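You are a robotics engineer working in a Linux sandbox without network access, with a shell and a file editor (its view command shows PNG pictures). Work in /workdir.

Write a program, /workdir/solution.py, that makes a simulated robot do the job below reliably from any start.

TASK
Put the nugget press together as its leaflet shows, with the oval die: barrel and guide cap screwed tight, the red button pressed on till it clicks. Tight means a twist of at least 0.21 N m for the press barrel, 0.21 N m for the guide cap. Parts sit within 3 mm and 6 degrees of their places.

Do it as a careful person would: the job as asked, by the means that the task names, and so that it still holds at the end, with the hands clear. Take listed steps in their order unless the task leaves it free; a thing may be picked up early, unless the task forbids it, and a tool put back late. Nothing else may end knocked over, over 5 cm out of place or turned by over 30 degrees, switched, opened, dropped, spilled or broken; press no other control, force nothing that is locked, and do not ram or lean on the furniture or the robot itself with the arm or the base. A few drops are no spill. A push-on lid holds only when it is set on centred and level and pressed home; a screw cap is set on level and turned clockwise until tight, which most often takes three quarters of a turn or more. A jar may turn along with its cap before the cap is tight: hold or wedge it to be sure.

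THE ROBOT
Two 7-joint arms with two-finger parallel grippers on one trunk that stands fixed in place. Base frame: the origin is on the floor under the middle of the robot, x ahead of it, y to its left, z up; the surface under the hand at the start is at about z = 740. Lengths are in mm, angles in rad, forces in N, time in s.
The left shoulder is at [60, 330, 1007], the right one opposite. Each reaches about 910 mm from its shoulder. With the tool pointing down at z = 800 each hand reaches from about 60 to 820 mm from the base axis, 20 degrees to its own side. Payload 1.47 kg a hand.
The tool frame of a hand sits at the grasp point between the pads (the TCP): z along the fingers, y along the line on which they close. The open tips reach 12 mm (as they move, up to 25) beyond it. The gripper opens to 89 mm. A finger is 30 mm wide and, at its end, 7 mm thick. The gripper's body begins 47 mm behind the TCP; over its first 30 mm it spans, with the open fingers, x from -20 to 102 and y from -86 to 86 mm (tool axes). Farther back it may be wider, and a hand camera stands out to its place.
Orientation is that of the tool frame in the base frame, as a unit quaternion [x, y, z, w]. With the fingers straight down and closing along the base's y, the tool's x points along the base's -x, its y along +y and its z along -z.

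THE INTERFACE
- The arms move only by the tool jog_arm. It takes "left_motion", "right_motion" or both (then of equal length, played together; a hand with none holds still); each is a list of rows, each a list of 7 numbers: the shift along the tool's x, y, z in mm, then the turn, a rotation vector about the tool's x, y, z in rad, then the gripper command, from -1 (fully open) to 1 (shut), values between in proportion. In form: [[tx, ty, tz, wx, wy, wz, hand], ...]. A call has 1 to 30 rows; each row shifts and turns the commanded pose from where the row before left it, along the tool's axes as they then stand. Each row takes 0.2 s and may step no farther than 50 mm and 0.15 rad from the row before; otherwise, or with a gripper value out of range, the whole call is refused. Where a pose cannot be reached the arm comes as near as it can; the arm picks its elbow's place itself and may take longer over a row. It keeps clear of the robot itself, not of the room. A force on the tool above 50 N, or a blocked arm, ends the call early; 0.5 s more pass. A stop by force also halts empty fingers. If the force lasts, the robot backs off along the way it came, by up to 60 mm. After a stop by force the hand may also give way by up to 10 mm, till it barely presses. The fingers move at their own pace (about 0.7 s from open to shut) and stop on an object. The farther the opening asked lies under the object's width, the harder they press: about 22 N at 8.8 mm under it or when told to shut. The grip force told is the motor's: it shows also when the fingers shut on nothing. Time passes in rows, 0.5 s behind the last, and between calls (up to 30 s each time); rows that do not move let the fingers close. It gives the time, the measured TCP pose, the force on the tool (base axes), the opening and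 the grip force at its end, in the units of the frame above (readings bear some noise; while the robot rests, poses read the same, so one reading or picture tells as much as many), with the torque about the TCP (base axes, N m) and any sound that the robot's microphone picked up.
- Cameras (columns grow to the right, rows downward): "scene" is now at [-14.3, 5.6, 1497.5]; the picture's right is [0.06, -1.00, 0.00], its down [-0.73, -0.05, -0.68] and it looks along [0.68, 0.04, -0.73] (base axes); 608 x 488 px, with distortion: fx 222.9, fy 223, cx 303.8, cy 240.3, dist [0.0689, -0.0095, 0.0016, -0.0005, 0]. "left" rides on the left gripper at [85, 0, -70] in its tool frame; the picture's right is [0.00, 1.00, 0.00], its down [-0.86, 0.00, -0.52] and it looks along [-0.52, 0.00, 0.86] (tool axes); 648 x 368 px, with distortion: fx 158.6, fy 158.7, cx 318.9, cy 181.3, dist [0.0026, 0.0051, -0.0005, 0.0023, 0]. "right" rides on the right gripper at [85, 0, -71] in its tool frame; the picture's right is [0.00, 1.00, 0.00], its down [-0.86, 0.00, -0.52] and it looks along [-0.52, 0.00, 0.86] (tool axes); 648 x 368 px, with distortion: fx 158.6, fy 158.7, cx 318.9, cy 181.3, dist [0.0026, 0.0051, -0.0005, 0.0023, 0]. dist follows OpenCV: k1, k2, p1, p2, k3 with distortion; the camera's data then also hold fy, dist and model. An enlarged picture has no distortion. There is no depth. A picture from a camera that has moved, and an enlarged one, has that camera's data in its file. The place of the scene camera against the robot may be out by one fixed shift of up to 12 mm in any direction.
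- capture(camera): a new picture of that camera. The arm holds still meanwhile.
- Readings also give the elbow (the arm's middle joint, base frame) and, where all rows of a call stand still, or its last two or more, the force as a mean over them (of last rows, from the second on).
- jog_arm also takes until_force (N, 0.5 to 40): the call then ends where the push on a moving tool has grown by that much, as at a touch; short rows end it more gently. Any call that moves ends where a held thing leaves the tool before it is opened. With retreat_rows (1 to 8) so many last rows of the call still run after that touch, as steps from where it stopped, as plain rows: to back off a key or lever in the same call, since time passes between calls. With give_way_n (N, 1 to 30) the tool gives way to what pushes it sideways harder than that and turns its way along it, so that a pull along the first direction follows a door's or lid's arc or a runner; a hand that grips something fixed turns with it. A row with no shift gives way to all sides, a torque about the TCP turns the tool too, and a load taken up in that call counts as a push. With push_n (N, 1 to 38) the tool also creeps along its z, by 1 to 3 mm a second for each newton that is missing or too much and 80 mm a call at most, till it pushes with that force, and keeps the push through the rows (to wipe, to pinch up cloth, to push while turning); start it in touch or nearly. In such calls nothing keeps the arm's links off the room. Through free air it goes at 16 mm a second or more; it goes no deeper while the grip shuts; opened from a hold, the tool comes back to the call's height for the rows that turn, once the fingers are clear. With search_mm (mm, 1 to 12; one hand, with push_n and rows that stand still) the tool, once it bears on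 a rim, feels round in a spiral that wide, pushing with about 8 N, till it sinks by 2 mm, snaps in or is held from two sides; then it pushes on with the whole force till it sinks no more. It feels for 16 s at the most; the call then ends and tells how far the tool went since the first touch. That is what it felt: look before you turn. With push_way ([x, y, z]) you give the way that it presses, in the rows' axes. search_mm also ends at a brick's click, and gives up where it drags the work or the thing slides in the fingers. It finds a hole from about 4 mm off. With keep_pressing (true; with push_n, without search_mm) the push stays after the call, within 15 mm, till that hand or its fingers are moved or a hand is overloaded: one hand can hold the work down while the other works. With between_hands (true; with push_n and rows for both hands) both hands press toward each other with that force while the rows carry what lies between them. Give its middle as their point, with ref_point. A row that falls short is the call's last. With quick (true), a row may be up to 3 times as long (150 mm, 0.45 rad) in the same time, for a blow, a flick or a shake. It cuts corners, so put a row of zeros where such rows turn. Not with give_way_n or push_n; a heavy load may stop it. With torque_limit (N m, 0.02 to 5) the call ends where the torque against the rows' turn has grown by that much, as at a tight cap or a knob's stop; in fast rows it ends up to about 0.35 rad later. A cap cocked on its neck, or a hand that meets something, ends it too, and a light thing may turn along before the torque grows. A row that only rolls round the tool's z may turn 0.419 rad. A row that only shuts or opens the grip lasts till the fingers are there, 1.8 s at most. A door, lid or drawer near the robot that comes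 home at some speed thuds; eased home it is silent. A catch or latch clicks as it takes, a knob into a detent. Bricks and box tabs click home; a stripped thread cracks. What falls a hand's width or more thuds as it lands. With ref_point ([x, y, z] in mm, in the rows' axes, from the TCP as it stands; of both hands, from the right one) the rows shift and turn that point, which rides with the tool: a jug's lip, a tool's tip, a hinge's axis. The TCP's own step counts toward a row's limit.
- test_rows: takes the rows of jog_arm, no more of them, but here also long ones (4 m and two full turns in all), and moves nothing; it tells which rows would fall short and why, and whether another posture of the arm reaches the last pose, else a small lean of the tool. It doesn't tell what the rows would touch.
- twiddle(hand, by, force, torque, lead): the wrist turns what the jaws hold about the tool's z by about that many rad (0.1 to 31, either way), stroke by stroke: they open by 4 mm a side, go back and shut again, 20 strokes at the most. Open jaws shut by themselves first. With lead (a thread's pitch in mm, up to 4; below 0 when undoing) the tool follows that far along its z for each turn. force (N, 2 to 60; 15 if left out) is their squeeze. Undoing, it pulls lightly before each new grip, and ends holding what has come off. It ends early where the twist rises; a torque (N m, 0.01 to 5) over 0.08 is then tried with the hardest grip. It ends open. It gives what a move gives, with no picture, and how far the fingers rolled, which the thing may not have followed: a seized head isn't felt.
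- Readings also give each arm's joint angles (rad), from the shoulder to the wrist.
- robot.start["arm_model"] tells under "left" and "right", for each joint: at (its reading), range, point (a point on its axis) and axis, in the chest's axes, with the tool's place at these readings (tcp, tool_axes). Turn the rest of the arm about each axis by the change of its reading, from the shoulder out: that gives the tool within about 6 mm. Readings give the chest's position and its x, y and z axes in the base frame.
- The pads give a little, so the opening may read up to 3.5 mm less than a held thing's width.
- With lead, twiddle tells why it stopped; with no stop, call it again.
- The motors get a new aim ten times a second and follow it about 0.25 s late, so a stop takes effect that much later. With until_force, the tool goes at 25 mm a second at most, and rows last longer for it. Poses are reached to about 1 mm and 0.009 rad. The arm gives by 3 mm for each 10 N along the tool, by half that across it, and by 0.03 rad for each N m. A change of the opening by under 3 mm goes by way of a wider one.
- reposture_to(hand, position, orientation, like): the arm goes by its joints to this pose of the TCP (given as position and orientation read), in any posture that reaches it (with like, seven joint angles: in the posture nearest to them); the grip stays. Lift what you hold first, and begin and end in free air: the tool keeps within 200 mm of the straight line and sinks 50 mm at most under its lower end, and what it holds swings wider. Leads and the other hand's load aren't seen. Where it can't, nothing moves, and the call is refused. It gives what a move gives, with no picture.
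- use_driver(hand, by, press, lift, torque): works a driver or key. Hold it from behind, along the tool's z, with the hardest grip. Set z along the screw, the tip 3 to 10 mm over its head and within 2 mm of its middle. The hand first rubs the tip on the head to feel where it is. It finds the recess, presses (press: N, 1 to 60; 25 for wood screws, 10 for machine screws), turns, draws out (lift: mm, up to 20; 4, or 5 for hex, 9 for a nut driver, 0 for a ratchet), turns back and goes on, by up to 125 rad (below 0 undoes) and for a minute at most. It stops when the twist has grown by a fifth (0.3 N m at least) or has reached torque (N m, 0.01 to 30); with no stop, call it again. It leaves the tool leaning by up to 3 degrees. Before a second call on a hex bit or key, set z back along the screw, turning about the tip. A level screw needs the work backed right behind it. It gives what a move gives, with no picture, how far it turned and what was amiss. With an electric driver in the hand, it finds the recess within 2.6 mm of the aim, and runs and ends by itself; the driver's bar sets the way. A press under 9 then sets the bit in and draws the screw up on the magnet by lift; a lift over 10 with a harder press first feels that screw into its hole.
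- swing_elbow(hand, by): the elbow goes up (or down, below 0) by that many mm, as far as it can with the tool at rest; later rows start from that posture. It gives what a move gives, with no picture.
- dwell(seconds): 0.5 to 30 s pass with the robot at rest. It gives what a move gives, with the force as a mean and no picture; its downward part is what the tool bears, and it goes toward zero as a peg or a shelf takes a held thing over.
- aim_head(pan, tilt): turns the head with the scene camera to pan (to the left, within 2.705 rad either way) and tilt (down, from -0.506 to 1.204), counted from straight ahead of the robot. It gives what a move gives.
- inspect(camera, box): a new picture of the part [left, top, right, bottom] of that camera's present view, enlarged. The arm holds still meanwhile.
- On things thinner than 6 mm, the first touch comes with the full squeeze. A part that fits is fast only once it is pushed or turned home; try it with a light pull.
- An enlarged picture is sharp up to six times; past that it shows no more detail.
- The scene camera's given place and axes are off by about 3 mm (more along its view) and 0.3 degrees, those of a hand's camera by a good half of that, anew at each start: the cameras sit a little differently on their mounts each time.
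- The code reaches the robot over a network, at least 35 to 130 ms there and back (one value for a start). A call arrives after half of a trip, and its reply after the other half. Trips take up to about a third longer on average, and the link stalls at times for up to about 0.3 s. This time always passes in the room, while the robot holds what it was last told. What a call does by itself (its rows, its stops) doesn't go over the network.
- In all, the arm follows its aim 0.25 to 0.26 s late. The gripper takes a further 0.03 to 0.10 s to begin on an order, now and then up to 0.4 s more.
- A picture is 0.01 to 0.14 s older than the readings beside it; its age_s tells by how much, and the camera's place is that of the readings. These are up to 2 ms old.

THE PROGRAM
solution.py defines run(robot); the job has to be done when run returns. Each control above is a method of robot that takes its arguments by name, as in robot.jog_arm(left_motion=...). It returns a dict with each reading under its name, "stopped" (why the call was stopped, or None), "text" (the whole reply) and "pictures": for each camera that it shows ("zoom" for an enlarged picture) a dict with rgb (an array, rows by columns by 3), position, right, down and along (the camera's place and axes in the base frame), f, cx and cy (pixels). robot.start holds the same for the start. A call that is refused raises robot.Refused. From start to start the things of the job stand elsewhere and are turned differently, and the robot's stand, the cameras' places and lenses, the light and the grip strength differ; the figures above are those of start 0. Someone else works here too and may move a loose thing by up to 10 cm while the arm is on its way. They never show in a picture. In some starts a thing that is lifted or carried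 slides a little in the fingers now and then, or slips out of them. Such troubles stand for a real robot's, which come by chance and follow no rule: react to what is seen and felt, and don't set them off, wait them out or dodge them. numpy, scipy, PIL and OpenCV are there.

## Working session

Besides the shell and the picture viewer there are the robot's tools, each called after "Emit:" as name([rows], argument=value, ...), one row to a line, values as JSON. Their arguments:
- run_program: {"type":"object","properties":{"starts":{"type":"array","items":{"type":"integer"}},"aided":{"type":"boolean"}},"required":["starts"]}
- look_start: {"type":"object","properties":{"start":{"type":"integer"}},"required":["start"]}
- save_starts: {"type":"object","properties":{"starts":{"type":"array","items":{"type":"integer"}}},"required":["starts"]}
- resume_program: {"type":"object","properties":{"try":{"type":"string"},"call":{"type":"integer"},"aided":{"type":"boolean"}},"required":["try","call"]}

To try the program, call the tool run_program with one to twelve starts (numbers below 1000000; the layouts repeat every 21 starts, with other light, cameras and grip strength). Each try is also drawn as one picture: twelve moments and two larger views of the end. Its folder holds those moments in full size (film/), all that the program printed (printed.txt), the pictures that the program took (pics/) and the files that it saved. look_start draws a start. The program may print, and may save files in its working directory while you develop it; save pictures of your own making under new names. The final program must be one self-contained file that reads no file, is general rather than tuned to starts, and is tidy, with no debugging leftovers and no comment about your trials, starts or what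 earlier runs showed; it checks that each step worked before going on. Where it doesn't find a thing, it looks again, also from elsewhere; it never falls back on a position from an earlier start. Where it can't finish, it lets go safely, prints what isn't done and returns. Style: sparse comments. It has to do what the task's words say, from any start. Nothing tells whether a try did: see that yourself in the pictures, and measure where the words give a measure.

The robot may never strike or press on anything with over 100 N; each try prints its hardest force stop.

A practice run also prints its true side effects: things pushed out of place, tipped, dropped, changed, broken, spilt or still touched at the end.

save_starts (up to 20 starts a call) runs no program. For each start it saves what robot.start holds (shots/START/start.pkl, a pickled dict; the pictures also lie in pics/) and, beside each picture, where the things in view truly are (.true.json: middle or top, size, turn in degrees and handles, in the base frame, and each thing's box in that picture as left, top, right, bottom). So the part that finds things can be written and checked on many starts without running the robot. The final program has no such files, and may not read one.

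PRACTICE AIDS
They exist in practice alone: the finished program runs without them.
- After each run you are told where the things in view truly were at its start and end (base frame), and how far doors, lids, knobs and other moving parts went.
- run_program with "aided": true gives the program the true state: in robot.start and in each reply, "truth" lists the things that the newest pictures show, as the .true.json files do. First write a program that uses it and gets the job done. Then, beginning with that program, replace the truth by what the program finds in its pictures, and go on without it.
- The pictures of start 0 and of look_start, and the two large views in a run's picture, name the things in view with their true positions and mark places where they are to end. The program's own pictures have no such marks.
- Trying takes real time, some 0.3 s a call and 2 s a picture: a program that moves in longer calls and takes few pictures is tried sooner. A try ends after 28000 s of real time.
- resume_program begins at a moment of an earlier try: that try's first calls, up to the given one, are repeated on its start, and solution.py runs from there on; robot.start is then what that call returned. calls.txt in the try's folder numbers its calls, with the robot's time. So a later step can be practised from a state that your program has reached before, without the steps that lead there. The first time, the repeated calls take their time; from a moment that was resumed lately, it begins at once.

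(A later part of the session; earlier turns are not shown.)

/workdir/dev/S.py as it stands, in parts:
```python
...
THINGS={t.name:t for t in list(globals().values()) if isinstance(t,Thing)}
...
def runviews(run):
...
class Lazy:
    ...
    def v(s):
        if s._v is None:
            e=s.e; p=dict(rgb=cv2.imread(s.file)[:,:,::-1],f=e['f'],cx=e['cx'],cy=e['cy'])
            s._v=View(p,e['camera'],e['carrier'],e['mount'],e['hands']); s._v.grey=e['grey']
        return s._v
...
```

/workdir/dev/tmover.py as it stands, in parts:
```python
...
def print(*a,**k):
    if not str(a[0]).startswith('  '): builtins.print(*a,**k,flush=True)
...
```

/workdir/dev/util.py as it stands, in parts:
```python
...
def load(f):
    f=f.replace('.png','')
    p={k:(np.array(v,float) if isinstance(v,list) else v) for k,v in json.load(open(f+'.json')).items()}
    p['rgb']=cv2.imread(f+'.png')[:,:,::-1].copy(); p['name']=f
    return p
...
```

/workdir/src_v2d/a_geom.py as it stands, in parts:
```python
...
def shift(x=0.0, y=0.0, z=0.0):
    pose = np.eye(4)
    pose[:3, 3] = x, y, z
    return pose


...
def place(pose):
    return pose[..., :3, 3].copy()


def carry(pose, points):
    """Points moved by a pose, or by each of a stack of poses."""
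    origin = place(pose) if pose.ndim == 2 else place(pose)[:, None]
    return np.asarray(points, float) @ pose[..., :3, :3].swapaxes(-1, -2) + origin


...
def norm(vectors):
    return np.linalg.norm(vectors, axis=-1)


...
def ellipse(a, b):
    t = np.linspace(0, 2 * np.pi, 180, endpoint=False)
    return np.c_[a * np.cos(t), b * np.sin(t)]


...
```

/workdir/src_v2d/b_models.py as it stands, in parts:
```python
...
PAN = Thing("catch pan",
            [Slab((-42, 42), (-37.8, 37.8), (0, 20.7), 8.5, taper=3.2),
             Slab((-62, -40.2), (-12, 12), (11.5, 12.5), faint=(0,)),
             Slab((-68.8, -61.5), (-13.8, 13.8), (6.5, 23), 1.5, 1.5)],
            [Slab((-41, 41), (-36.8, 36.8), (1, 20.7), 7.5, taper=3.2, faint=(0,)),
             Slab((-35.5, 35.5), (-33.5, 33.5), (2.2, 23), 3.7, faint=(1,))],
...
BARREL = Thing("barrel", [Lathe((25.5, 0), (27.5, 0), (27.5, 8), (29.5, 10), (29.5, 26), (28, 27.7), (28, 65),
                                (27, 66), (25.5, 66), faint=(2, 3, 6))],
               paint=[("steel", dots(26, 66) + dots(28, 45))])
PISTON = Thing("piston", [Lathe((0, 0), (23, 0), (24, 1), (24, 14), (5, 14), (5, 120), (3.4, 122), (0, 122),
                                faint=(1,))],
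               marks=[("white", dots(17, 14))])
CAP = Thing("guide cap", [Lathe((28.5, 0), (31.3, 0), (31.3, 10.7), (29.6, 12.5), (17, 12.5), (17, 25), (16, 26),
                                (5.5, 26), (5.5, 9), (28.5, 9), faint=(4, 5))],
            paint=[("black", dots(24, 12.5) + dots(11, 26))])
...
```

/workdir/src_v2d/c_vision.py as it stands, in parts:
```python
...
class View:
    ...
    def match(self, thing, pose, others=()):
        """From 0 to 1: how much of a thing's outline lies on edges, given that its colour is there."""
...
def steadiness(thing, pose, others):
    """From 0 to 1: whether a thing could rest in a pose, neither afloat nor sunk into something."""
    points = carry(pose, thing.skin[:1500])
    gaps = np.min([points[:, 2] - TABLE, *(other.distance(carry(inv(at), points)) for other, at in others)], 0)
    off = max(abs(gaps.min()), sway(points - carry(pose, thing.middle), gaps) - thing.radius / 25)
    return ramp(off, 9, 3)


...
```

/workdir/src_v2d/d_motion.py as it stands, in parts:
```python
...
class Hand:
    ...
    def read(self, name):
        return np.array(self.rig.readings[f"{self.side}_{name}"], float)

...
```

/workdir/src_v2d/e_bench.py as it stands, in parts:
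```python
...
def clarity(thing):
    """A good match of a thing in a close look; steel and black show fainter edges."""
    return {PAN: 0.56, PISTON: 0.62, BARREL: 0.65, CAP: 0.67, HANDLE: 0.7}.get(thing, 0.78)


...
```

```bash
cd /workdir; cat > /tmp/ex.py <<'E'
exec(open('/workdir/dev/S.py').read())
import re,collections
rows=collections.defaultdict(list)
for f in sorted(glob.glob('/workdir/runs/0[23]*/log.txt')):
    if f.split('/')[3][:3]<'026': continue
    ls=open(f).read().split('\n')
    for i,l in enumerate(ls):
        m=re.match(r'  examine (.*) (\d\.\d+) \[(.*?)\] \[(\d+)\]',l)
        if not m: continue
        th=THINGS[m[1]]; p=[float(x) for x in m[3].split()]
        mm=re.match(r'      true (.*) \[(.*)\] (\S+) (\S+) \[',ls[i+1])
        err=None
        if mm:
            c=np.array([float(x) for x in mm[2].split(',')])
            d=norm(c-p[:3]); err=abs(d-norm(th.middle))
            if th is PAN: err=max(0,err-6)
        seated=abs(p[0]-723)<6 and p[2]>750 and p[4]<8
        rows[th.name].append((float(m[2]),err,seated,f.split('/')[3],int(m[4]),p))
for n,r in rows.items():
    c=clarity(THINGS[n]); print(n,'enough',round(.65*c,2),'sure',round(.83*c,2))
    print('  seat ',sorted(x[0] for x in r if x[2])[:12])
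    print('  loose',sorted(x[0] for x in r if not x[2] and x[1] is not None and x[1]<6))
    print('  false',sorted([(x[0],x[3][:3]+'_'+x[3][9:],x[4]) for x in r if not x[2] and (x[1] is None or x[1]>=6)],reverse=True)[:9])
E
python /tmp/ex.py; grep -n "suspects\|examine\|Trying\|standing\|plan" runs/035_start124/log.txt | sed -n 28,70p | cut -c1-260
```

```text
barrel enough 0.42 sure 0.54
  seat  [0.61, 0.61, 0.61, 0.62, 0.62, 0.62, 0.63, 0.63, 0.64, 0.65, 0.65, 0.65]
  loose [0.54, 0.54, 0.57, 0.59, 0.63, 0.64, 0.66, 0.66, 0.67, 0.67, 0.68, 0.68, 0.68, 0.7, 0.72, 0.73, 0.73, 0.75, 0.76, 0.76, 0.77, 0.77, 0.77, 0.78, 0.78, 0.78, 0.79, 0.81]
  false [(0.55, '035_116', 463), (0.54, '035_116', 844), (0.54, '035_116', 765), (0.52, '035_116', 597), (0.51, '035_116', 885), (0.51, '035_116', 723), (0.51, '035_116', 531), (0.5, '035_116', 637), (0.49, '035_116', 923)]
catch pan enough 0.36 sure 0.46
  seat  [0.47, 0.48, 0.48, 0.48, 0.48, 0.49, 0.49, 0.49, 0.5, 0.51, 0.51, 0.51]
  loose [0.48, 0.5, 0.51, 0.51, 0.52, 0.52, 0.52, 0.54, 0.54, 0.55, 0.56, 0.56, 0.57, 0.57, 0.58, 0.58, 0.59, 0.6, 0.6, 0.61, 0.61, 0.61, 0.61, 0.62, 0.67, 0.69, 0.72, 0.72, 0.73, 0.76]
  false []
oval die enough 0.51 sure 0.65
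  seat  [0.62, 0.65, 0.65, 0.66, 0.67, 0.67, 0.68, 0.68, 0.68, 0.69, 0.69, 0.69]
  loose [0.67, 0.75, 0.75, 0.76, 0.76, 0.78, 0.78, 0.82, 0.83, 0.84]
  false []
piston enough 0.4 sure 0.51
  seat  [0.28, 0.29, 0.32, 0.35, 0.48, 0.51, 0.52, 0.53, 0.53, 0.53, 0.54, 0.55]
  loose [0.27, 0.32, 0.4, 0.44, 0.47, 0.48, 0.55, 0.56, 0.69, 0.73, 0.75, 0.77, 0.77, 0.79, 0.79, 0.79]
  false [(0.52, '035_120', 530), (0.5, '035_124', 691), (0.47, '035_124', 642), (0.47, '035_124', 599), (0.43, '035_124', 853), (0.43, '035_124', 813), (0.42, '035_124', 770), (0.39, '035_124', 893), (0.37, '035_124', 949)]
guide cap enough 0.44 sure 0.56
  seat  [0.27, 0.28, 0.29, 0.37, 0.38, 0.39, 0.57, 0.58, 0.59, 0.6, 0.63, 0.64]
  loose [0.7, 0.72, 0.73, 0.73, 0.75, 0.76, 0.77, 0.77, 0.78, 0.78, 0.79, 0.79, 0.79, 0.81, 0.82, 0.83, 0.83]
  false [(0.43, '031_12', 364), (0.31, '035_120', 712), (0.24, '031_12', 415), (0.23, '035_120', 628), (0.21, '035_120', 670), (0.11, '035_123', 574), (0.03, '031_12', 396)]
sleeve enough 0.51 sure 0.65
  seat  [0.02, 0.02, 0.02, 0.02, 0.02, 0.02, 0.77, 0.81, 0.82, 0.82, 0.83, 0.83]
  loose [0.76, 0.77, 0.77, 0.79, 0.81, 0.81, 0.82, 0.82, 0.82, 0.82, 0.82, 0.82, 0.82, 0.83, 0.83, 0.83, 0.84, 0.84]
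  false []
handle enough 0.45 sure 0.58
  seat  [0.61, 0.62, 0.63, 0.63, 0.64, 0.64, 0.64, 0.64, 0.65, 0.65, 0.65, 0.65]
  loose [0.6, 0.65, 0.7, 0.73, 0.74, 0.78]
  false []
button enough 0.51 sure 0.65
  seat  [0.71, 0.75, 0.78, 0.8, 0.8, 0.8, 0.8, 0.8, 0.81, 0.81, 0.81, 0.82]
  loose [0.72, 0.74, 0.75, 0.79, 0.84, 0.85, 0.86]
  false []
151:  plan barrel right 55.5 az/lean [(37, 30), (40, 30)] [723.  -69.8 802.  -70.    0. ] cpu 203 mem 345
174:  examine barrel 0.79 [723.1 -69.6 796.7  -0.    0.2] [550] cpu 205 mem 345
178:  plan piston right 9.5 az/lean [(30, 38), (30, 38)] [723.  -69.8 796.   -0.    0. ] cpu 207 mem 345
187:Trying again: the piston slipped from the fingers (test).
189:  standing 0.38 [728.8 254.3 740.   -0.    0. ] cpu 213 mem 345
190:  suspects [(0.38, [729.0, 254.0, 740.0, -0.0, 0.0]), (0.37, [708.0, -58.0, 873.0, 67.0, 108.0]), (0.34, [707.0, -58.0, 876.0, 37.0, 106.0]), (0.33, [845.0, -185.0, 777.0, 23.0, 68.0]), (0.29, [783.0, -81.0, 797.0, 26.0, 87.0])] cpu 241 mem 345
192:  examine piston 0.47 [745.6 271.2 724.9   0.7  14.4] [599] cpu 258 mem 345
195:  plan piston left 9.5 az/lean [(-15, 52), (-20, 38)] [723.  -69.8 796.  170.    0. ] cpu 259 mem 345
203:Trying again: the fingers missed the piston.
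205:  standing 0.37 [728.8 254.2 740.   -0.    0. ] cpu 264 mem 345
206:  suspects [(0.37, [729.0, 254.0, 740.0, -0.0, 0.0]), (0.31, [785.0, -82.0, 797.0, 25.0, 87.0]), (0.3, [836.0, -184.0, 784.0, 22.0, 69.0]), (0.25, [766.0, -75.0, 807.0, 3.0, 34.0]), (0.25, [742.0, -159.0, 864.0, 16.0, 87.0])] cpu 287 mem 345
208:  examine piston 0.47 [727.  235.3 727.9  -2.9  17.5] [642] cpu 305 mem 345
211:  plan piston left 9.5 az/lean [(34, 35), (-10, 38)] [723.  -69.8 796.   70.    0. ] cpu 306 mem 345
219:Trying again: the fingers missed the piston.
221:  standing 0.38 [728.8 254.2 740.   -0.    0. ] cpu 313 mem 345
222:  suspects [(0.38, [804.0, -66.0, 796.0, 14.0, 94.0]), (0.38, [786.0, -81.0, 797.0, 31.0, 92.0]), (0.38, [729.0, 254.0, 740.0, -0.0, 0.0]), (0.36, [687.0, -65.0, 892.0, 90.0, 120.0]), (0.29, [773.0, -68.0, 821.0, 35.0, 105.0])] cpu 337 mem 345
224:  examine piston 0.21 [ 756.4 -104.   836.8   76.7  131.1] [683] cpu 354 mem 345
226:  examine piston 0.5 [719.6 253.3 729.6   2.8  10. ] [691] cpu 365 mem 345
229:  plan piston left 9.5 az/lean [(-21, 33), (-30, 30)] [ 723.   -69.8  796.  -140.     0. ] cpu 366 mem 345
237:Trying again: the fingers missed the piston.
239:  standing 0.28 [744. 254. 740.   0.   0.] cpu 370 mem 345
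240:  suspects [(0.45, [793.0, -69.0, 807.0, 25.0, 111.0]), (0.33, [697.0, -68.0, 885.0, 49.0, 119.0]), (0.32, [807.0, -188.0, 781.0, 21.0, 66.0]), (0.31, [804.0, -65.0, 781.0, 15.0, 92.0]), (0.3, [812.0, -74.0, 777.0, 7.0, 89.0])] cpu 401 mem 345
242:  examine piston 0.24 [ 857.7 -136.1  831.7  162.7  100.7] [734] cpu 427 mem 345
244:  examine piston 0.27 [714.2 -67.7 880.6  42.8 128.5] [742] cpu 462 mem 345
246:  examine piston 0.24 [ 811.8 -189.3  790.2    5.1  112.4] [750] cpu 493 mem 345
248:  examine piston 0.24 [ 859.5 -130.4  834.9 -149.9  104.4] [758] cpu 516 mem 345
250:  examine piston 0.42 [742.  269.8 718.7  13.1   9.6] [770] cpu 536 mem 345
253:  plan piston left 9.5 az/lean [(-18, 47), (-50, 38)] [723.  -69.8 796.  120.    0. ] cpu 537 mem 345
261:Trying again: the fingers missed the piston.
263:  standing 0.38 [728.9 254.2 740.    0.    0. ] cpu 542 mem 345
264:  suspects [(0.38, [729.0, 254.0, 740.0, 0.0, 0.0]), (0.27, [691.0, -70.0, 891.0, 39.0, 122.0]), (0.24, [778.0, -72.0, 820.0, 33.0, 118.0]), (0.21, [784.0, -76.0, 817.0, -9.0, 59.0]), (0.17, [815.0, -183.0, 789.0, 21.0, 75.0])] cpu 577 mem 345
266:  examine piston 0.43 [709.2 239.8 733.4   0.2  19. ] [813] cpu 597 mem 345
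269:  plan piston left 9.5 az/lean [(-37, 40), (-50, 30)] [723.  -69.8 796.   70.    0. ] cpu 598 mem 345
277:Trying again: the fingers missed the piston.
279:  standing 0.37 [728.8 254.2 740.    0.    0. ] cpu 605 mem 345
280:  suspects [(0.37, [729.0, 254.0, 740.0, 0.0, 0.0]), (0.3, [776.0, -73.0, 822.0, 32.0, 120.0]), (0.3, [696.0, -55.0, 890.0, 32.0, 118.0]), (0.2, [784.0, -75.0, 817.0, -8.0, 59.0]), (0.17, [805.0, -157.0, 786.0, 13.0, 75.0])] cpu 635 mem 345
282:  examine piston 0.43 [718.8 242.7 732.4   0.1  14.5] [853] cpu 655 mem 345
285:  plan piston left 9.5 az/lean [(-10, 35), (-10, 30)] [723.  -69.8 796.  100.    0. ] cpu 656 mem 345
293:Trying again: the fingers missed the piston.
295:  standing 0.39 [728.9 254.2 740.   -0.    0. ] cpu 663 mem 345
296:  suspects [(0.39, [729.0, 254.0, 740.0, -0.0, 0.0]), (0.31, [776.0, -73.0, 822.0, 32.0, 120.0]), (0.29, [696.0, -55.0, 891.0, 32.0, 119.0]), (0.17, [804.0, -83.0, 782.0, 16.0, 94.0]), (0.17, [743.0, -150.0, 835.0, 19.0, 69.0])] cpu 702 mem 345
298:  examine piston 0.39 [749.9 272.5 725.7  -9.8  17.1] [893] cpu 724 mem 345
300:  examine piston 0.25 [792.7 -58.5 771.2   3.9 101.8] [901] cpu 761 mem 345
```

```bash
cd /workdir; sed -n 185,193p runs/035_start124/log.txt | cut -c1-200; sed -n 298,394p runs/035_start124/log.txt | grep -v "^      true\|lowered\|at grip" | cut -c1-220; echo; sed -n 181,260p runs/035_start115/log.txt | cut -c1-220
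```

```text
   DROP piston [722.2 -63.5 895.   -0.    0. ]
TROUBLE [582] [('right', array([ 718.4,  -72.7, 1005.2,   30.3,  141.9]), 0.3)]
Trying again: the piston slipped from the fingers (test).
piston [582] cpu 209 mem 345 1065.5
  standing 0.38 [728.8 254.3 740.   -0.    0. ] cpu 213 mem 345
  suspects [(0.38, [729.0, 254.0, 740.0, -0.0, 0.0]), (0.37, [708.0, -58.0, 873.0, 67.0, 108.0]), (0.34, [707.0, -58.0, 876.0, 37.0, 106.0]), (0.33, [845.0, -185.0, 777.0, 23.0, 68.0]), (0.29, [783.0,
      true press piston [720.0, -121.0, 875.0] -118.0 77 [835.0, 914.0]
  examine piston 0.47 [745.6 271.2 724.9   0.7  14.4] [599] cpu 258 mem 345
      true press piston [720.0, -121.0, 875.0] -118.0 77 [835.0, 914.0]
  examine piston 0.39 [749.9 272.5 725.7  -9.8  17.1] [893] cpu 724 mem 345
  examine piston 0.25 [792.7 -58.5 771.2   3.9 101.8] [901] cpu 761 mem 345
  examine piston 0.27 [794.  -91.2 905.2 152.  134.1] [909] cpu 786 mem 345
  examine piston 0.44 [726.3 -62.1 861.3 -16.7  81.6] [917] cpu 820 mem 345
  options 187 [0.0, 0.1, 0.1] cpu 820 mem 345
  plan piston right 9.5 az/lean [(29, 80), (30, 30)] [723.  -69.8 796.  -70.    0. ] cpu 820 mem 345
  track piston 0.67 [ 725.7  -62.   861.3 -111.    81.6]
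  track piston 0.21 [ 726.1  -61.6  861.3 -111.3   81.6]
TROUBLE [934] [('right', array([ 684.5, -162.7,  882.2,  -50.5,   92.1]), 31.6)]
Trying again: the piston is not where it was.
piston [934] cpu 821 mem 345 2057.6
  standing 0.37 [728.9 254.2 740.   -0.    0. ] cpu 824 mem 345
  suspects [(0.37, [729.0, 254.0, 740.0, -0.0, 0.0]), (0.3, [705.0, -68.0, 880.0, 40.0, 121.0]), (0.29, [799.0, -84.0, 765.0, 10.0, 41.0]), (0.29, [770.0, -67.0, 825.0, 34.0, 117.0]), (0.27, [778.0, -81.0, 781.0, -12.0, 
  examine piston 0.37 [728.6 256.  739.8   0.    0.2] [949] cpu 873 mem 345
  examine piston 0.23 [718.3 -47.  838.4   0.2   9. ] [957] cpu 904 mem 345
  examine piston 0.25 [ 767.3 -117.3  851.4   -3.7  131.1] [965] cpu 941 mem 345
  examine piston 0.25 [793.9 -55.4 765.1   5.2  98.4] [973] cpu 969 mem 345
  examine piston 0.27 [ 762.3 -122.4  844.6   -6.6  123.1] [981] cpu 1002 mem 345
  examine piston 0.25 [ 794.  -190.2  771.9   -2.9  101.7] [989] cpu 1033 mem 345
  examine piston 0.29 [722.5 -70.4 796.    0.    0.3] [997] cpu 1072 mem 345
  suspects left [(0.38, [769.0, -31.0, 832.0, -159.0, 106.0]), (0.34, [751.0, -31.0, 864.0, -3.0, 83.0]), (0.33, [750.0, 15.0, 868.0, 0.0, 91.0]), (0.33, [769.0, -58.0, 799.0, -11.0, 68.0]), (0.3, [765.0, -56.0, 814.0, 1
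  examine piston 0.23 [ 773.9  -47.9  827.3 -153.2  101.4] [1009] cpu 1139 mem 345
  suspects left [(0.56, [587.0, 17.0, 776.0, 6.0, 104.0]), (0.36, [567.0, 154.0, 783.0, -4.0, 108.0]), (0.31, [584.0, 81.0, 858.0, -180.0, 163.0]), (0.29, [567.0, 149.0, 790.0, 32.0, 112.0]), (0.27, [568.0, 160.0, 773.0,
  examine piston 0.27 [546.5 149.3 772.    0.8 101.9] [1021] cpu 1185 mem 345
  examine piston 0.35 [545.9 154.1 749.8   1.6  90.7] [1029] cpu 1203 mem 345
  suspects right [(0.44, [767.0, -70.0, 797.0, -0.0, 68.0]), (0.39, [784.0, -7.0, 829.0, 154.0, 111.0]), (0.3, [795.0, 1.0, 768.0, 0.0, 90.0]), (0.3, [787.0, -7.0, 823.0, -158.0, 110.0]), (0.28, [741.0, 3.0, 872.0, 7.0, 
  examine piston 0.28 [862.8 -88.5 866.8 157.9  96.5] [1045] cpu 1260 mem 345
  examine piston 0.26 [764.2 -10.6 829.4 164.2 124. ] [1053] cpu 1294 mem 345
  suspects right [(0.39, [722.0, -75.0, 878.0, -179.0, 175.0]), (0.39, [723.0, -74.0, 876.0, -180.0, 179.0]), (0.34, [569.0, 140.0, 783.0, -3.0, 98.0]), (0.33, [769.0, -107.0, 835.0, 135.0, 106.0]), (0.33, [772.0, -92.0,
  examine piston 0.32 [722.8 -69.6 795.8   0.    0.2] [1065] cpu 1358 mem 345
TROUBLE [1065] [('right', array([636.7,   2.5, 910. , -39.9, 135.1]), 79.9)]
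Trying again: the piston is nowhere to be seen.
piston [1065] cpu 1358 mem 345 2666.0
survey handle 0.68 [ 649.5 -294.   740.   -30.     0. ] cpu 1361 mem 345
  standing 0.37 [728.8 254.3 740.   -0.    0. ] cpu 1363 mem 345
  suspects [(0.48, [686.0, -277.0, 777.0, 25.0, 104.0]), (0.44, [688.0, -278.0, 775.0, 25.0, 105.0]), (0.37, [729.0, 254.0, 740.0, -0.0, 0.0]), (0.18, [796.0, -156.0, 761.0, -4.0, 90.0]), (0.16, [776.0, 28.0, 773.0, -17.
  examine piston 0.56 [ 697.5 -277.3  766.7   19.7  100.2] [1080] cpu 1398 mem 345
  options 0 [] cpu 1398 mem 345
  removals 779 15 [4.0, 4.0, 4.0, 4.1, 4.3] cpu 1402 mem 345
  plan piston right 9.5 az/lean [(113, -30), (0, 70)] [ 733.  -239.8  739.     0.     0. ] cpu 1402 mem 345
  track piston 0.73 [ 697.5 -277.1  766.7  -67.2  100.2]
  track piston 0.54 [ 697.6 -276.8  766.7  -67.1  100.2]
  width 9.6 28.0 [ 0.3 -0.1  0.3]
  set down [ 733.3 -239.3  741.1   -0.5    0.2] [ 0.  -0.4 -0.3]
  examine piston 0.79 [ 733.9 -239.4  739.7    3.     0.1] [1124] cpu 1405 mem 345
piston [1124] cpu 1405 mem 345 2827.8
  options 522 [0.0, 0.0, 0.1] cpu 1406 mem 345
  plan piston right 9.5 az/lean [(13, 30), (10, 30)] [723.  -69.8 796.   -0.    0. ] cpu 1406 mem 345
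  track piston 0.85 [ 733.7 -239.3  739.7    3.9    0.1]
  track piston 0.76 [ 733.6 -239.3  739.7    5.8    0.1]
  width 9.8 27.9 [0.6 0.8 0.8]
  held 0.53 [722.6 -68.7 895.1   0.    0.6] was [722.  -68.7 895.    0.1   0.3]
  slid? 0.63 [722.6 -68.7 895.1   0.    0.6]
  examine piston 0.63 [723.2 -68.8 795.5   0.    0.3] [1176] cpu 1409 mem 345
guide cap [1176] cpu 1409 mem 345 2910.4
  options 580 [0.4, 0.5, 0.5] cpu 1410 mem 345
  plan guide cap right 62.5 az/lean [(40, 35), (50, 35)] [723.  -69.8 859.  -60.    0. ] cpu 1410 mem 345
  track guide cap 0.82 [ 538.  -171.7  740.     0.1    0. ]
  track guide cap 0.79 [ 537.7 -171.8  740.     0.1    0. ]
  width 62.2 27.4 [-0.4  0.4  0.6]
   DROP guide cap [ 615.4 -106.1  809.4    9.4    0. ]

   DROP piston [741.2 148.7 799.2   0.    0.1]
TROUBLE [528] [('left', array([736.4, 132.6, 942.4, -19.9, 150. ]), 0.2)]
Trying again: the piston slipped from the fingers (test).
piston [528] cpu 269 mem 345 1028.1
  standing 0.3 [737.6 354.1 740.    0.1   0. ] cpu 273 mem 345
  suspects [(0.36, [708.0, 114.0, 797.0, 3.0, 69.0]), (0.35, [718.0, 116.0, 792.0, 36.0, 93.0]), (0.31, [748.0, 118.0, 766.0, 35.0, 99.0]), (0.3, [738.0, 354.0, 740.0, 0.0, 0.0]), (0.27, [732.0, 106.0, 783.0, 36.0, 99.0]
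      true press piston [774.0, 64.0, 760.0] 61.0 95 [728.0, 792.0]
  examine piston 0.26 [735.9 107.3 798.7  29.9  94.2] [546] cpu 338 mem 345
      true press piston [774.0, 64.0, 760.0] 61.0 95 [728.0, 792.0]
  examine piston 0.69 [746.3 117.4 765.7  29.2  94.7] [554] cpu 342 mem 345
      true press piston [774.0, 64.0, 760.0] 61.0 95 [728.0, 792.0]
  options 0 [] cpu 342 mem 345
  removals 264 2 [21.6, 21.6, 22.6, 22.6] cpu 346 mem 345
  plan piston left 48 az/lean [(-63, 45), (0, 40)] [482.3  40.1 766.1 180.  100. ] cpu 346 mem 345
  track piston 0.74 [746.1 117.6 765.7 117.1  94.7]
      true press piston [774.0, 64.0, 760.0] 61.0 95 [728.0, 792.0]
  track piston 0.66 [746.2 117.6 765.7 116.9  94.7]
      true press piston [774.0, 64.0, 760.0] 61.0 95 [728.0, 792.0]
  at grip [-0.3  0.1 -0.4] [-0.5  0.   0.2]
  width 47.5 27.6 [-1.2 -0.6  0.4]
  lowered [481.9  39.2 762.9 179.8  99.7] [0.7 0.6 0.9]
  set down [481.9  39.2 762.9 179.8  99.7] [0.7 0.6 0.9]
  examine piston 0.32 [481.7  43.  760.7 179.9  99. ] [587] cpu 358 mem 345
      true press piston [541.0, 41.0, 745.0] 91.0 90 [715.0, 774.0]
piston [587] cpu 358 mem 345 1181.1
  standing 0.28 [481.1  40.7 740.    0.    0. ] cpu 361 mem 345
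  suspects [(0.62, [466.0, 40.0, 762.0, 93.0, 91.0]), (0.61, [466.0, 40.0, 762.0, 93.0, 91.0]), (0.38, [471.0, 41.0, 746.0, -1.0, 12.0]), (0.28, [481.0, 41.0, 740.0, 0.0, 0.0]), (0.27, [522.0, 42.0, 742.0, -3.0, 10.0])] 
      true press piston [541.0, 41.0, 745.0] 91.0 90 [715.0, 774.0]
  examine piston 0.4 [478.9  40.4 742.9  96.1  91.2] [602] cpu 385 mem 345
      true press piston [541.0, 41.0, 745.0] 91.0 90 [715.0, 774.0]
  examine piston 0.34 [489.9  54.1 729.2   0.4  13.2] [610] cpu 395 mem 345
      true press piston [541.0, 41.0, 745.0] 91.0 90 [715.0, 774.0]
  examine piston 0.23 [498.4  41.  732.8  -3.9   6.3] [618] cpu 408 mem 345
      true press piston [541.0, 41.0, 745.0] 91.0 90 [715.0, 774.0]
  examine piston 0.35 [722.1  30.  795.6   0.1   0.6] [626] cpu 449 mem 345
      true press piston [541.0, 41.0, 745.0] 91.0 90 [715.0, 774.0]
  suspects left [(0.46, [585.0, 40.0, 775.0, 5.0, 103.0]), (0.36, [615.0, 67.0, 785.0, 7.0, 111.0]), (0.32, [764.0, 45.0, 817.0, 0.0, 65.0]), (0.31, [722.0, 34.0, 871.0, 180.0, 179.0]), (0.28, [712.0, 56.0, 914.0, -173.0
  examine piston 0.3 [596.8 205.  775.4  13.6 104.8] [638] cpu 510 mem 345
      true press piston [541.0, 41.0, 745.0] 91.0 90 [715.0, 774.0]
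  examine piston 0.28 [604.7  88.1 764.5  -1.4 100. ] [646] cpu 534 mem 345
      true press piston [541.0, 41.0, 745.0] 91.0 90 [715.0, 774.0]
  suspects left [(0.59, [719.0, 27.0, 876.0, 173.0, 180.0]), (0.47, [612.0, 56.0, 782.0, 6.0, 105.0]), (0.34, [609.0, 93.0, 754.0, 3.0, 26.0]), (0.3, [583.0, 95.0, 753.0, 1.0, 30.0]), (0.26, [616.0, 107.0, 769.0, -133.0,
  examine piston 0.28 [722.4  30.6 795.6   0.1   0.3] [658] cpu 613 mem 345
      true press piston [541.0, 41.0, 745.0] 91.0 90 [715.0, 774.0]
  suspects right [(0.49, [577.0, 38.0, 771.0, 1.0, 94.0]), (0.34, [773.0, -11.0, 844.0, 130.0, 114.0]), (0.31, [699.0, 45.0, 919.0, -52.0, 171.0]), (0.3, [777.0, 97.0, 829.0, 152.0, 114.0]), (0.23, [605.0, 71.0, 761.0, -
  suspects right [(0.48, [720.0, 25.0, 876.0, -170.0, 175.0]), (0.44, [705.0, -4.0, 929.0, -180.0, 171.0]), (0.41, [771.0, -7.0, 826.0, 124.0, 106.0]), (0.34, [601.0, 202.0, 780.0, 2.0, 104.0]), (0.32, [583.0, 93.0, 759.
  examine piston 0.29 [725.9  36.  843.7  -2.6  16.5] [677] cpu 718 mem 345
      true press piston [541.0, 41.0, 745.0] 91.0 90 [715.0, 774.0]
  examine piston 0.29 [777.9   8.  814.9 124.4 102.1] [685] cpu 764 mem 345
      true press piston [541.0, 41.0, 745.0] 91.0 90 [715.0, 774.0]
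TROUBLE [685] [('right', array([624. , -78.7, 903.3,  40.6, 135.2]), 79.7)]
Trying again: the piston is nowhere to be seen.
piston [685] cpu 764 mem 345 1608.1
  standing 0.3 [479.5  40.8 740.   -0.    0. ] cpu 768 mem 345
  suspects [(0.56, [468.0, 40.0, 760.0, 93.0, 91.0]), (0.56, [468.0, 40.0, 760.0, 93.0, 91.0]), (0.47, [468.0, 40.0, 760.0, -136.0, 91.0]), (0.46, [468.0, 40.0, 760.0, -136.0, 91.0]), (0.35, [471.0, 41.0, 746.0, -1.0, 13
      true press piston [541.0, 41.0, 745.0] 91.0 90 [715.0, 774.0]
  examine piston 0.48 [479.7  41.2 744.6  98.4  92.2] [700] cpu 807 mem 345
      true press piston [541.0, 41.0, 745.0] 91.0 90 [715.0, 774.0]
  options 0 [] cpu 807 mem 345
  removals 6 6 [14.7, 14.8, 15.2, 15.3, 15.4] cpu 808 mem 345
  plan piston left 48 az/lean [(1, -2), (0, -10)] [482.3  40.1 766.1 180.  100. ] cpu 808 mem 345
  track piston 0.5 [ 479.3   40.7  744.6 -179.3   92.2]
      true press piston [541.0, 41.0, 745.0] 91.0 90 [715.0, 774.0]
  track piston 0.47 [ 478.7   40.8  744.6 -179.7   92.2]
      true press piston [541.0, 41.0, 745.0] 91.0 90 [715.0, 774.0]
  at grip [ 0.1 -0.7  0.1] [-0.1 -0.2 -0.1]
  width 48.0 27.7 [1.2 0.1 2.4]
  lowered [ 481.8   40.3  762.1 -178.   100.1] [ 0.2  0.3 -0.9]
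  set down [ 481.8   40.3  762.1 -178.   100.1] [ 0.2  0.3 -0.9]
  examine piston 0.47 [481.6  41.  737.4 -57.4  88.7] [742] cpu 826 mem 345
      true press piston [541.0, 40.0, 745.0] 90.0 90 [715.0, 774.0]
piston [742] cpu 826 mem 345 1763.3
  options 0 [] cpu 826 mem 345
  removals 0 0 [] cpu 827 mem 345
  removals 450 15 [0.2, 0.2, 0.2, 0.2, 0.2] cpu 828 mem 345
  plan sleeve left 19 az/lean [(-40, 35), (-30, 34)] [542.8  -9.9 740.2  10.    1. ] cpu 829 mem 345
  track sleeve 0.75 [542.4 -19.7 740.    0.    0. ]
      true portion sleeve [543.0, -20.0, 747.0] 150.0 0 [740.0, 754.0]
  track sleeve 0.76 [542.4 -19.7 740.    0.    0. ]
      true portion sleeve [543.0, -20.0, 747.0] 150.0 0 [740.0, 754.0]
```

```bash
cd /workdir; cat > /tmp/clut.py <<'E'
exec(open('/workdir/dev/S.py').read())
import re,collections
out=collections.defaultdict(list)
for f in sorted(glob.glob('/workdir/runs/03[15]*/log.txt')):
    run=f.split('/')[3]; ls=open(f).read().split('\n'); Ls=runviews(run)
    for i,l in enumerate(ls):
        m=re.match(r'  examine (.*) (\d\.\d+) \[(.*?)\] \[(\d+)\]',l)
        if not m: continue
        th=THINGS[m[1]]; p=[float(x) for x in m[3].split()]; n=int(m[4])
        if th not in (BARREL,PISTON,CAP,PAN): continue
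        k=max(j for j,x in enumerate(Ls) if x.n<=n)
        if k+1>=len(Ls) or th.name not in Ls[k+1].e['poses']: continue
        pose=Ls[k+1].e['poses'][th.name]
        if norm(place(pose)-p[:3])>1: continue
        mm=re.match(r'      true (.*) \[(.*)\] (\S+) (\S+) \[',ls[i+1])
        good=bool(mm) and norm(np.array([float(x) for x in mm[2].split(',')])-carry(pose,th.middle))<8
        vs=[Ls[k-1].v,Ls[k].v]; oth=Ls[k].things
        raw=np.mean([v.match(th,pose,oth) for v in vs])
        bg=np.mean([v.match(th,shift(*(v.pose[:3,:2]@d))@pose,oth) for v in vs for d in ellipse(3,3)[11::45]])
        seated=abs(p[0]-723)<6 and p[2]>750 and p[4]<8
        out[th.name,'seat' if seated and good else good].append((float(m[2]),round(bg,2),round(float(steadiness(th,pose,oth)),1)))
        Ls[k-1]._v=Ls[k]._v=None
for k in sorted(out,key=str):
    print(k,' '.join('%.2f/%.2f/%.1f'%x for x in sorted(out[k])[:16]))
E
python /tmp/clut.py
```

```text
('barrel', 'seat') 0.61/0.19/1.0 0.62/0.19/1.0 0.62/0.20/1.0 0.63/0.21/1.0 0.68/0.20/1.0 0.69/0.23/1.0 0.70/0.21/1.0 0.74/0.22/1.0 0.75/0.22/1.0 0.78/0.24/1.0 0.79/0.23/1.0 0.79/0.24/1.0
('barrel', np.False_) 0.46/0.46/0.0 0.47/0.41/1.0 0.47/0.45/1.0 0.48/0.47/0.0 0.48/0.48/0.0 0.49/0.44/0.0 0.49/0.45/0.0 0.50/0.45/0.0 0.51/0.46/1.0 0.51/0.48/0.0 0.51/0.49/0.0 0.52/0.45/0.0 0.54/0.45/0.0 0.54/0.45/0.0 0.55/0.47/0.0
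('barrel', np.True_) 0.54/0.16/1.0 0.54/0.16/1.0 0.63/0.17/1.0 0.64/0.14/1.0 0.66/0.21/1.0 0.66/0.23/1.0 0.67/0.20/1.0 0.68/0.19/1.0 0.68/0.21/1.0 0.70/0.24/1.0 0.73/0.18/1.0 0.76/0.18/1.0 0.77/0.20/1.0 0.78/0.19/1.0 0.78/0.21/1.0 0.78/0.22/1.0
('catch pan', 'seat') 0.47/0.26/1.0 0.48/0.21/1.0 0.49/0.26/1.0 0.55/0.22/1.0 0.56/0.30/1.0 0.57/0.30/1.0 0.60/0.26/1.0 0.61/0.23/1.0 0.62/0.23/1.0 0.65/0.23/1.0 0.67/0.23/1.0 0.67/0.24/1.0 0.67/0.25/1.0 0.68/0.23/1.0 0.68/0.25/1.0 0.68/0.27/1.0
('catch pan', np.True_) 0.50/0.26/1.0 0.51/0.26/1.0 0.52/0.23/1.0 0.52/0.25/1.0 0.57/0.28/1.0 0.59/0.24/1.0 0.67/0.28/1.0 0.69/0.27/1.0 0.72/0.29/1.0 0.73/0.26/1.0 0.76/0.30/1.0
('guide cap', 'seat') 0.65/0.17/1.0 0.70/0.18/1.0 0.71/0.16/1.0 0.72/0.17/1.0 0.76/0.17/1.0 0.77/0.18/1.0 0.77/0.18/1.0 0.77/0.19/1.0 0.79/0.20/1.0
('guide cap', np.True_) 0.70/0.25/1.0 0.72/0.29/1.0 0.73/0.16/1.0 0.75/0.28/1.0 0.78/0.17/1.0 0.79/0.16/1.0 0.81/0.18/1.0 0.82/0.19/1.0 0.83/0.18/1.0
('piston', 'seat') 0.53/0.14/1.0 0.54/0.16/1.0 0.56/0.17/1.0 0.59/0.16/1.0 0.59/0.17/1.0 0.60/0.19/1.0 0.63/0.15/1.0 0.63/0.18/1.0 0.65/0.19/1.0 0.66/0.18/1.0 0.66/0.20/1.0
('piston', np.False_) 0.42/0.40/0.0 0.43/0.35/0.0 0.43/0.37/0.0 0.47/0.37/0.0 0.47/0.40/0.0 0.50/0.46/0.0 0.52/0.16/0.0
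('piston', np.True_) 0.44/0.20/0.6 0.47/0.22/0.0 0.48/0.21/0.0 0.55/0.18/1.0 0.56/0.30/1.0 0.69/0.28/1.0 0.79/0.18/1.0 0.79/0.18/1.0 0.79/0.18/1.0
```

```bash
cd /workdir; sed -n 184,218p runs/035_start120/log.txt | cut -c1-220; echo; sed -n 239,275p runs/035_start121/log.txt | cut -c1-200
```

```text
   DROP piston [723.4  49.6 894.3   0.    0. ]
TROUBLE [512] [('left', array([ 720.3,   26.9, 1001.7,  -20.4,  150.2]), 9.9)]
Trying again: the piston slipped from the fingers (test).
piston [512] cpu 214 mem 347 905.6
  lowered [726.1 171.9 771.9  20.2   0.4] [ 0.4 -0.8 -0.4]
  lowered [726.7 172.4 771.7  20.2   0.4] [ 0.2 -0.1  0.6]
  lowered [726.3 172.4 771.6  20.2   0.4] [ 0.1 -0.7  0.1]
  set down [726.3 172.4 771.6  20.2   0.4] [ 0.1 -0.7  0.1]
  examine piston 0.52 [725.4 172.  748.5  27.3   0.1] [530] cpu 218 mem 347
      true press piston [725.0, 173.0, 801.0] -166.0 0 [740.0, 862.0]
  options 540 [0.0, 0.0, 0.0] cpu 220 mem 347
  plan piston left 9.5 az/lean [(-13, 30), (-10, 30)] [722.9  30.3 796.   30.    0. ] cpu 221 mem 347
  track piston 0.64 [725.3 172.6 748.5  27.6   0.1]
      true press piston [725.0, 173.0, 801.0] -166.0 0 [740.0, 862.0]
  track piston 0.61 [724.9 172.8 748.5  28.    0.1]
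      true press piston [725.0, 173.0, 801.0] -166.0 0 [740.0, 862.0]
  at grip [ 0.1  0.1 -0.1] [-0.3 -0.3  0.6]
  width 9.4 23.9 [ 0.4  0.8 -0.4]
  held 0.44 [721.9  31.  894.5  30.1   0.5] was [721.3  31.2 894.7  30.1   0.3]
      true press piston [721.0, 32.0, 947.0] -163.0 0 [886.0, 1008.0]
  slid? 0.54 [721.9  31.  894.5  30.1   0.5]
  lowered [724.8  29.9 804.8  29.7   0.2] [-1.2  0.5  0.3]
  lowered [724.   30.4 804.5  30.1   0.4] [-0.4  0.3  0.5]
  lowered [724.1  30.5 804.4  30.1   0.6] [-0.5 -0.1  0.8]
  examine piston 0.6 [722.7  31.  796.2   0.    0.3] [579] cpu 223 mem 347
      true press piston [723.0, 31.0, 857.0] -164.0 0 [796.0, 918.0]
guide cap [579] cpu 223 mem 347 1004.9
  options 592 [0.4, 0.4, 0.4] cpu 225 mem 347
  plan guide cap right 62.5 az/lean [(50, 35), (60, 35)] [722.9  30.3 859.  -60.    0. ] cpu 226 mem 347
  track guide cap 0.8 [579.3 -51.7 740.   -0.    0. ]
      true guide cap [579.0, -52.0, 753.0] 37.0 0 [740.0, 766.0]
  track guide cap 0.81 [579.1 -51.6 740.   -0.    0. ]
      true guide cap [579.0, -52.0, 753.0] 37.0 0 [740.0, 766.0]
  at grip [-0.1  0.1  0.2] [-0.1  0.6 -0.4]
  width 62.2 23.9 [-0.4 -0.6  0.1]

   DROP sleeve [640.3 -88.6 850.3  -0.    0. ]
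TROUBLE [734] [('left', array([656.9, -80.8, 911.1, -30.1, 145. ]), 0.0)]
Trying again: the sleeve slipped from the fingers (test).
sleeve [734] cpu 286 mem 343 1335.5
  standing 0.37 [626.8 -73.4 740.   -0.    0. ] cpu 288 mem 343
  suspects [(0.64, [627.0, -81.0, 749.0, -24.0, 88.0]), (0.57, [630.0, -67.0, 753.0, -28.0, 95.0]), (0.45, [642.0, -74.0, 748.0, -0.0, 90.0]), (0.4, [638.0, -76.0, 752.0, 76.0, 90.0]), (0.37, [627.0, 
      true portion sleeve [632.0, -75.0, 749.0] -25.0 90 [736.0, 762.0]
  examine sleeve 0.79 [629.  -81.1 749.2 -25.3  90.9] [752] cpu 295 mem 343
      true portion sleeve [632.0, -75.0, 749.0] -25.0 90 [736.0, 762.0]
  options 0 [] cpu 295 mem 343
  removals 69 0 [] cpu 295 mem 343
TROUBLE [755] []
Trying again: no hand can take the sleeve.
sleeve [755] cpu 295 mem 343 1378.7
  standing 0.35 [627.  -73.5 740.   -0.    0. ] cpu 297 mem 343
  suspects [(0.64, [627.0, -81.0, 749.0, -24.0, 88.0]), (0.39, [640.0, -76.0, 750.0, 78.0, 90.0]), (0.36, [617.0, -70.0, 750.0, 45.0, 77.0]), (0.36, [643.0, -74.0, 751.0, 32.0, 80.0]), (0.35, [627.0, 
      true portion sleeve [632.0, -75.0, 749.0] -25.0 90 [736.0, 762.0]
  examine sleeve 0.77 [628.8 -81.1 749.4 -25.2  90.8] [767] cpu 303 mem 343
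      true portion sleeve [632.0, -75.0, 749.0] -25.0 90 [736.0, 762.0]
  options 0 [] cpu 304 mem 343
  removals 82 0 [] cpu 305 mem 343
TROUBLE [770] []
Trying again: no hand can take the sleeve.
sleeve [770] cpu 305 mem 343 1411.1
  standing 0.37 [626.8 -73.4 740.   -0.    0. ] cpu 307 mem 343
  suspects [(0.69, [633.0, -66.0, 751.0, -28.0, 98.0]), (0.65, [627.0, -81.0, 749.0, -24.0, 88.0]), (0.54, [626.0, -80.0, 751.0, -18.0, 86.0]), (0.4, [640.0, -76.0, 749.0, 77.0, 90.0]), (0.37, [627.0,
      true portion sleeve [632.0, -75.0, 749.0] -25.0 90 [736.0, 762.0]
  examine sleeve 0.77 [634.8 -68.5 749.1 -24.5  89.6] [782] cpu 316 mem 343
      true portion sleeve [632.0, -75.0, 749.0] -25.0 90 [736.0, 762.0]
  options 0 [] cpu 316 mem 343
  removals 80 0 [] cpu 317 mem 343
TROUBLE [785] []
Trying again: no hand can take the sleeve.
Stopped: the sleeve could not be put in its place.
Traceback (most recent call last):
  File "solution.py", line 1844, in run
    step()
```

```bash
cd /workdir; sed -n 77,175p runs/035_start124/log.txt | grep -v "lowered\|at grip\|twist" | cut -c1-200; grep -n "true oval" runs/035_start124/log.txt | tail -3; python - <<'E'
import pickle
log=pickle.load(open('/workdir/runs/035_start124/log.pkl','rb'))
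last=None
for e in log:
    for t in e['truth'] or []:
        if t['name']=='oval die':
            v=(t['centre'],t['yaw'],t['tilt'])
            if v!=last: print(e['n'],v); last=v
E
```

```text
   DROP oval die [650.  -45.4 819.  -88.    0. ]
TROUBLE [221] [('right', array([688.3, -53.8, 848.5,  42.4, 155. ]), 0.1)]
Trying again: the oval die slipped from the fingers (test).
oval die [221] cpu 57 mem 345 362.8
  standing 0.92 [619.3 -85.2 740.   59.5   0. ] cpu 70 mem 345
  examine oval die 0.82 [621.2 -85.3 739.7  60.7   1. ] [238] cpu 73 mem 345
      true oval die [621.0, -85.0, 743.0] 61.0 180 [740.0, 746.0]
  options 10 [2.3, 2.5, 2.8] cpu 73 mem 345
  plan oval die right 52.5 az/lean [(1, 33), (32, 32)] [723.  -69.8 803.   92.    0. ] cpu 73 mem 345
  track oval die 0.71 [621.  -85.4 739.7  61.2   1. ]
      true oval die [621.0, -85.0, 743.0] 61.0 180 [740.0, 746.0]
  track oval die 0.72 [621.  -85.3 739.7  60.8   1. ]
      true oval die [621.0, -85.0, 743.0] 61.0 180 [740.0, 746.0]
  width 52.6 27.7 [-0.6  1.2  3.4]
TROUBLE [266] [('right', array([620.4, -85.4, 772.8,   0.9, 147.4]), 8.9)]
Trying again: the oval die slipped from the fingers.
oval die [266] cpu 74 mem 345 444.5
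   #269 STOP stopped in row 11 (right hand): the held thing left the tool; the commanded pose is now the measured one
TROUBLE [269] [('right', array([ 620.4, -116.3,  808.6,    0.7,  149.7]), 0.0)]
Trying again: the oval die slipped from the fingers.
oval die [269] cpu 74 mem 345 447.9
survey guide cap 0.77 [ 535.  -172.2  740.     0.     0. ] cpu 78 mem 345
  standing 0.93 [ 613.9 -152.   740.    54.3    0. ] cpu 89 mem 345
  examine oval die 0.78 [ 616.2 -151.8  740.3   53.9    0.8] [287] cpu 91 mem 345
      true oval die [616.0, -152.0, 743.0] 53.0 180 [740.0, 746.0]
  options 46 [1.7, 1.7, 1.8] cpu 91 mem 345
  plan oval die right 52.5 az/lean [(14, 26), (52, 25)] [723.  -69.8 803.   92.    0. ] cpu 91 mem 345
  track oval die 0.83 [ 616.3 -151.4  740.3   53.     0.8]
      true oval die [616.0, -152.0, 743.0] 53.0 180 [740.0, 746.0]
  track oval die 0.8 [ 616.6 -151.5  740.3   52.7    0.8]
      true oval die [616.0, -152.0, 743.0] 53.0 180 [740.0, 746.0]
  width 52.2 27.8 [0.  0.1 0.4]
  held 0.8 [722.7 -69.3 820.1  92.6   0.4] was [722.7 -69.4 819.9  92.1   0.2]
      true oval die [723.0, -69.0, 822.0] 93.0 179 [819.0, 826.0]
  examine oval die 0.78 [722.4 -69.8 790.   93.7   1.9] [333] cpu 93 mem 345
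      true oval die [722.0, -70.0, 793.0] 95.0 180 [790.0, 796.0]
barrel [333] cpu 93 mem 345 553.8
  options 394 [0.3, 0.4, 0.4] cpu 94 mem 345
  plan barrel right 55.5 az/lean [(50, 30), (50, 30)] [723.  -69.8 802.  -70.    0. ] cpu 95 mem 345
  track barrel 0.62 [719.4  48.9 740.   -0.    0. ]
      true press barrel [719.0, 49.0, 773.0] -86.0 0 [740.0, 806.0]
  track barrel 0.53 [719.4  49.  740.   -0.    0. ]
      true press barrel [719.0, 49.0, 773.0] -86.0 0 [740.0, 806.0]
  width 55.7 28.0 [-0.5 -0.8 -0.2]
   DROP barrel [721.2 -31.  836.   -0.    0. ]
TROUBLE [367] [('right', array([724.6, -63.7, 897.9,  50. , 149.8]), 0.1)]
Trying again: the barrel slipped from the fingers (test).
barrel [367] cpu 97 mem 345 605.2
  standing 0.39 [692.9 251.1 740.    0.    0. ] cpu 103 mem 345
  suspects [(0.39, [693.0, 251.0, 740.0, 0.0, 0.0]), (0.35, [733.0, 37.0, 811.0, -172.0, 139.0]), (0.33, [732.0, 39.0, 811.0, 151.0, 139.0]), (0.26, [695.0, 30.0, 764.0, -5.0, 42.0]), (0.25, [693.0, 3
      true press barrel [725.0, 27.0, 774.0] 128.0 104 [733.0, 816.0]
  examine barrel 0.42 [708.4 248.2 727.6   0.1  20.5] [384] cpu 161 mem 345
      true press barrel [725.0, 27.0, 774.0] 128.0 104 [733.0, 816.0]
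  examine barrel 0.54 [723.4  -5.5 782.5  -2.7 104.3] [392] cpu 188 mem 345
      true press barrel [725.0, 27.0, 774.0] 128.0 104 [733.0, 816.0]
  options 0 [] cpu 188 mem 345
  removals 1772 15 [9.2, 9.6, 14.3, 14.3, 14.6] cpu 196 mem 345
  plan barrel left 55.5 az/lean [(87, -34), (0, 70)] [693.   60.2 740.    0.    0. ] cpu 197 mem 345
  track barrel 0.62 [723.5  -5.2 782.5 -92.7 104.3]
      true press barrel [725.0, 27.0, 774.0] 128.0 104 [733.0, 816.0]
  track barrel 0.52 [723.6  -4.7 782.5 -92.3 104.3]
      true press barrel [725.0, 27.0, 774.0] 128.0 104 [733.0, 816.0]
  width 54.7 27.8 [-0.3 -0.3 -0.2]
  set down [693.2  60.7 741.2   0.2   0.4] [-1.   0.  -0.8]
  examine barrel 0.76 [694.3  60.1 740.3  -2.9   0.5] [434] cpu 201 mem 345
      true press barrel [694.0, 60.0, 773.0] 168.0 0 [740.0, 806.0]
barrel [434] cpu 201 mem 345 796.8
  options 398 [0.3, 0.3, 0.3] cpu 203 mem 345
  plan barrel right 55.5 az/lean [(37, 30), (40, 30)] [723.  -69.8 802.  -70.    0. ] cpu 203 mem 345
  track barrel 0.74 [694.   60.1 740.3  -4.5   0.5]
      true press barrel [694.0, 60.0, 773.0] 168.0 0 [740.0, 806.0]
  track barrel 0.62 [694.1  60.  740.3  -7.4   0.5]
      true press barrel [694.0, 60.0, 773.0] 168.0 0 [740.0, 806.0]
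  width 56.2 28.1 [ 0.3 -1.4 -0.5]
  held 0.63 [724.5 -69.5 836.6  -0.2   0.4] was [724.4 -69.3 836.5  -0.1   0.3]
      true press barrel [725.0, -69.0, 869.0] 175.0 0 [836.0, 902.0]
  tight after 735
  examine barrel 0.79 [723.1 -69.6 796.7  -0.    0.2] [550] cpu 205 mem 345
      true press barrel [723.0, -70.0, 829.0] 176.0 0 [796.0, 862.0]
108:      true oval die [616.0, -152.0, 743.0] 53.0 180 [740.0, 746.0]
112:      true oval die [723.0, -69.0, 822.0] 93.0 179 [819.0, 826.0]
115:      true oval die [722.0, -70.0, 793.0] 95.0 180 [790.0, 796.0]
4 ([566.0, 68.0, 758.0], -69.0, 0)
228 ([621.0, -85.0, 743.0], 61.0, 180)
276 ([616.0, -152.0, 743.0], 53.0, 180)
316 ([723.0, -69.0, 822.0], 93.0, 179)
329 ([722.0, -70.0, 793.0], 95.0, 180)
734 ([723.0, -70.0, 793.0], 95.0, 180)
```

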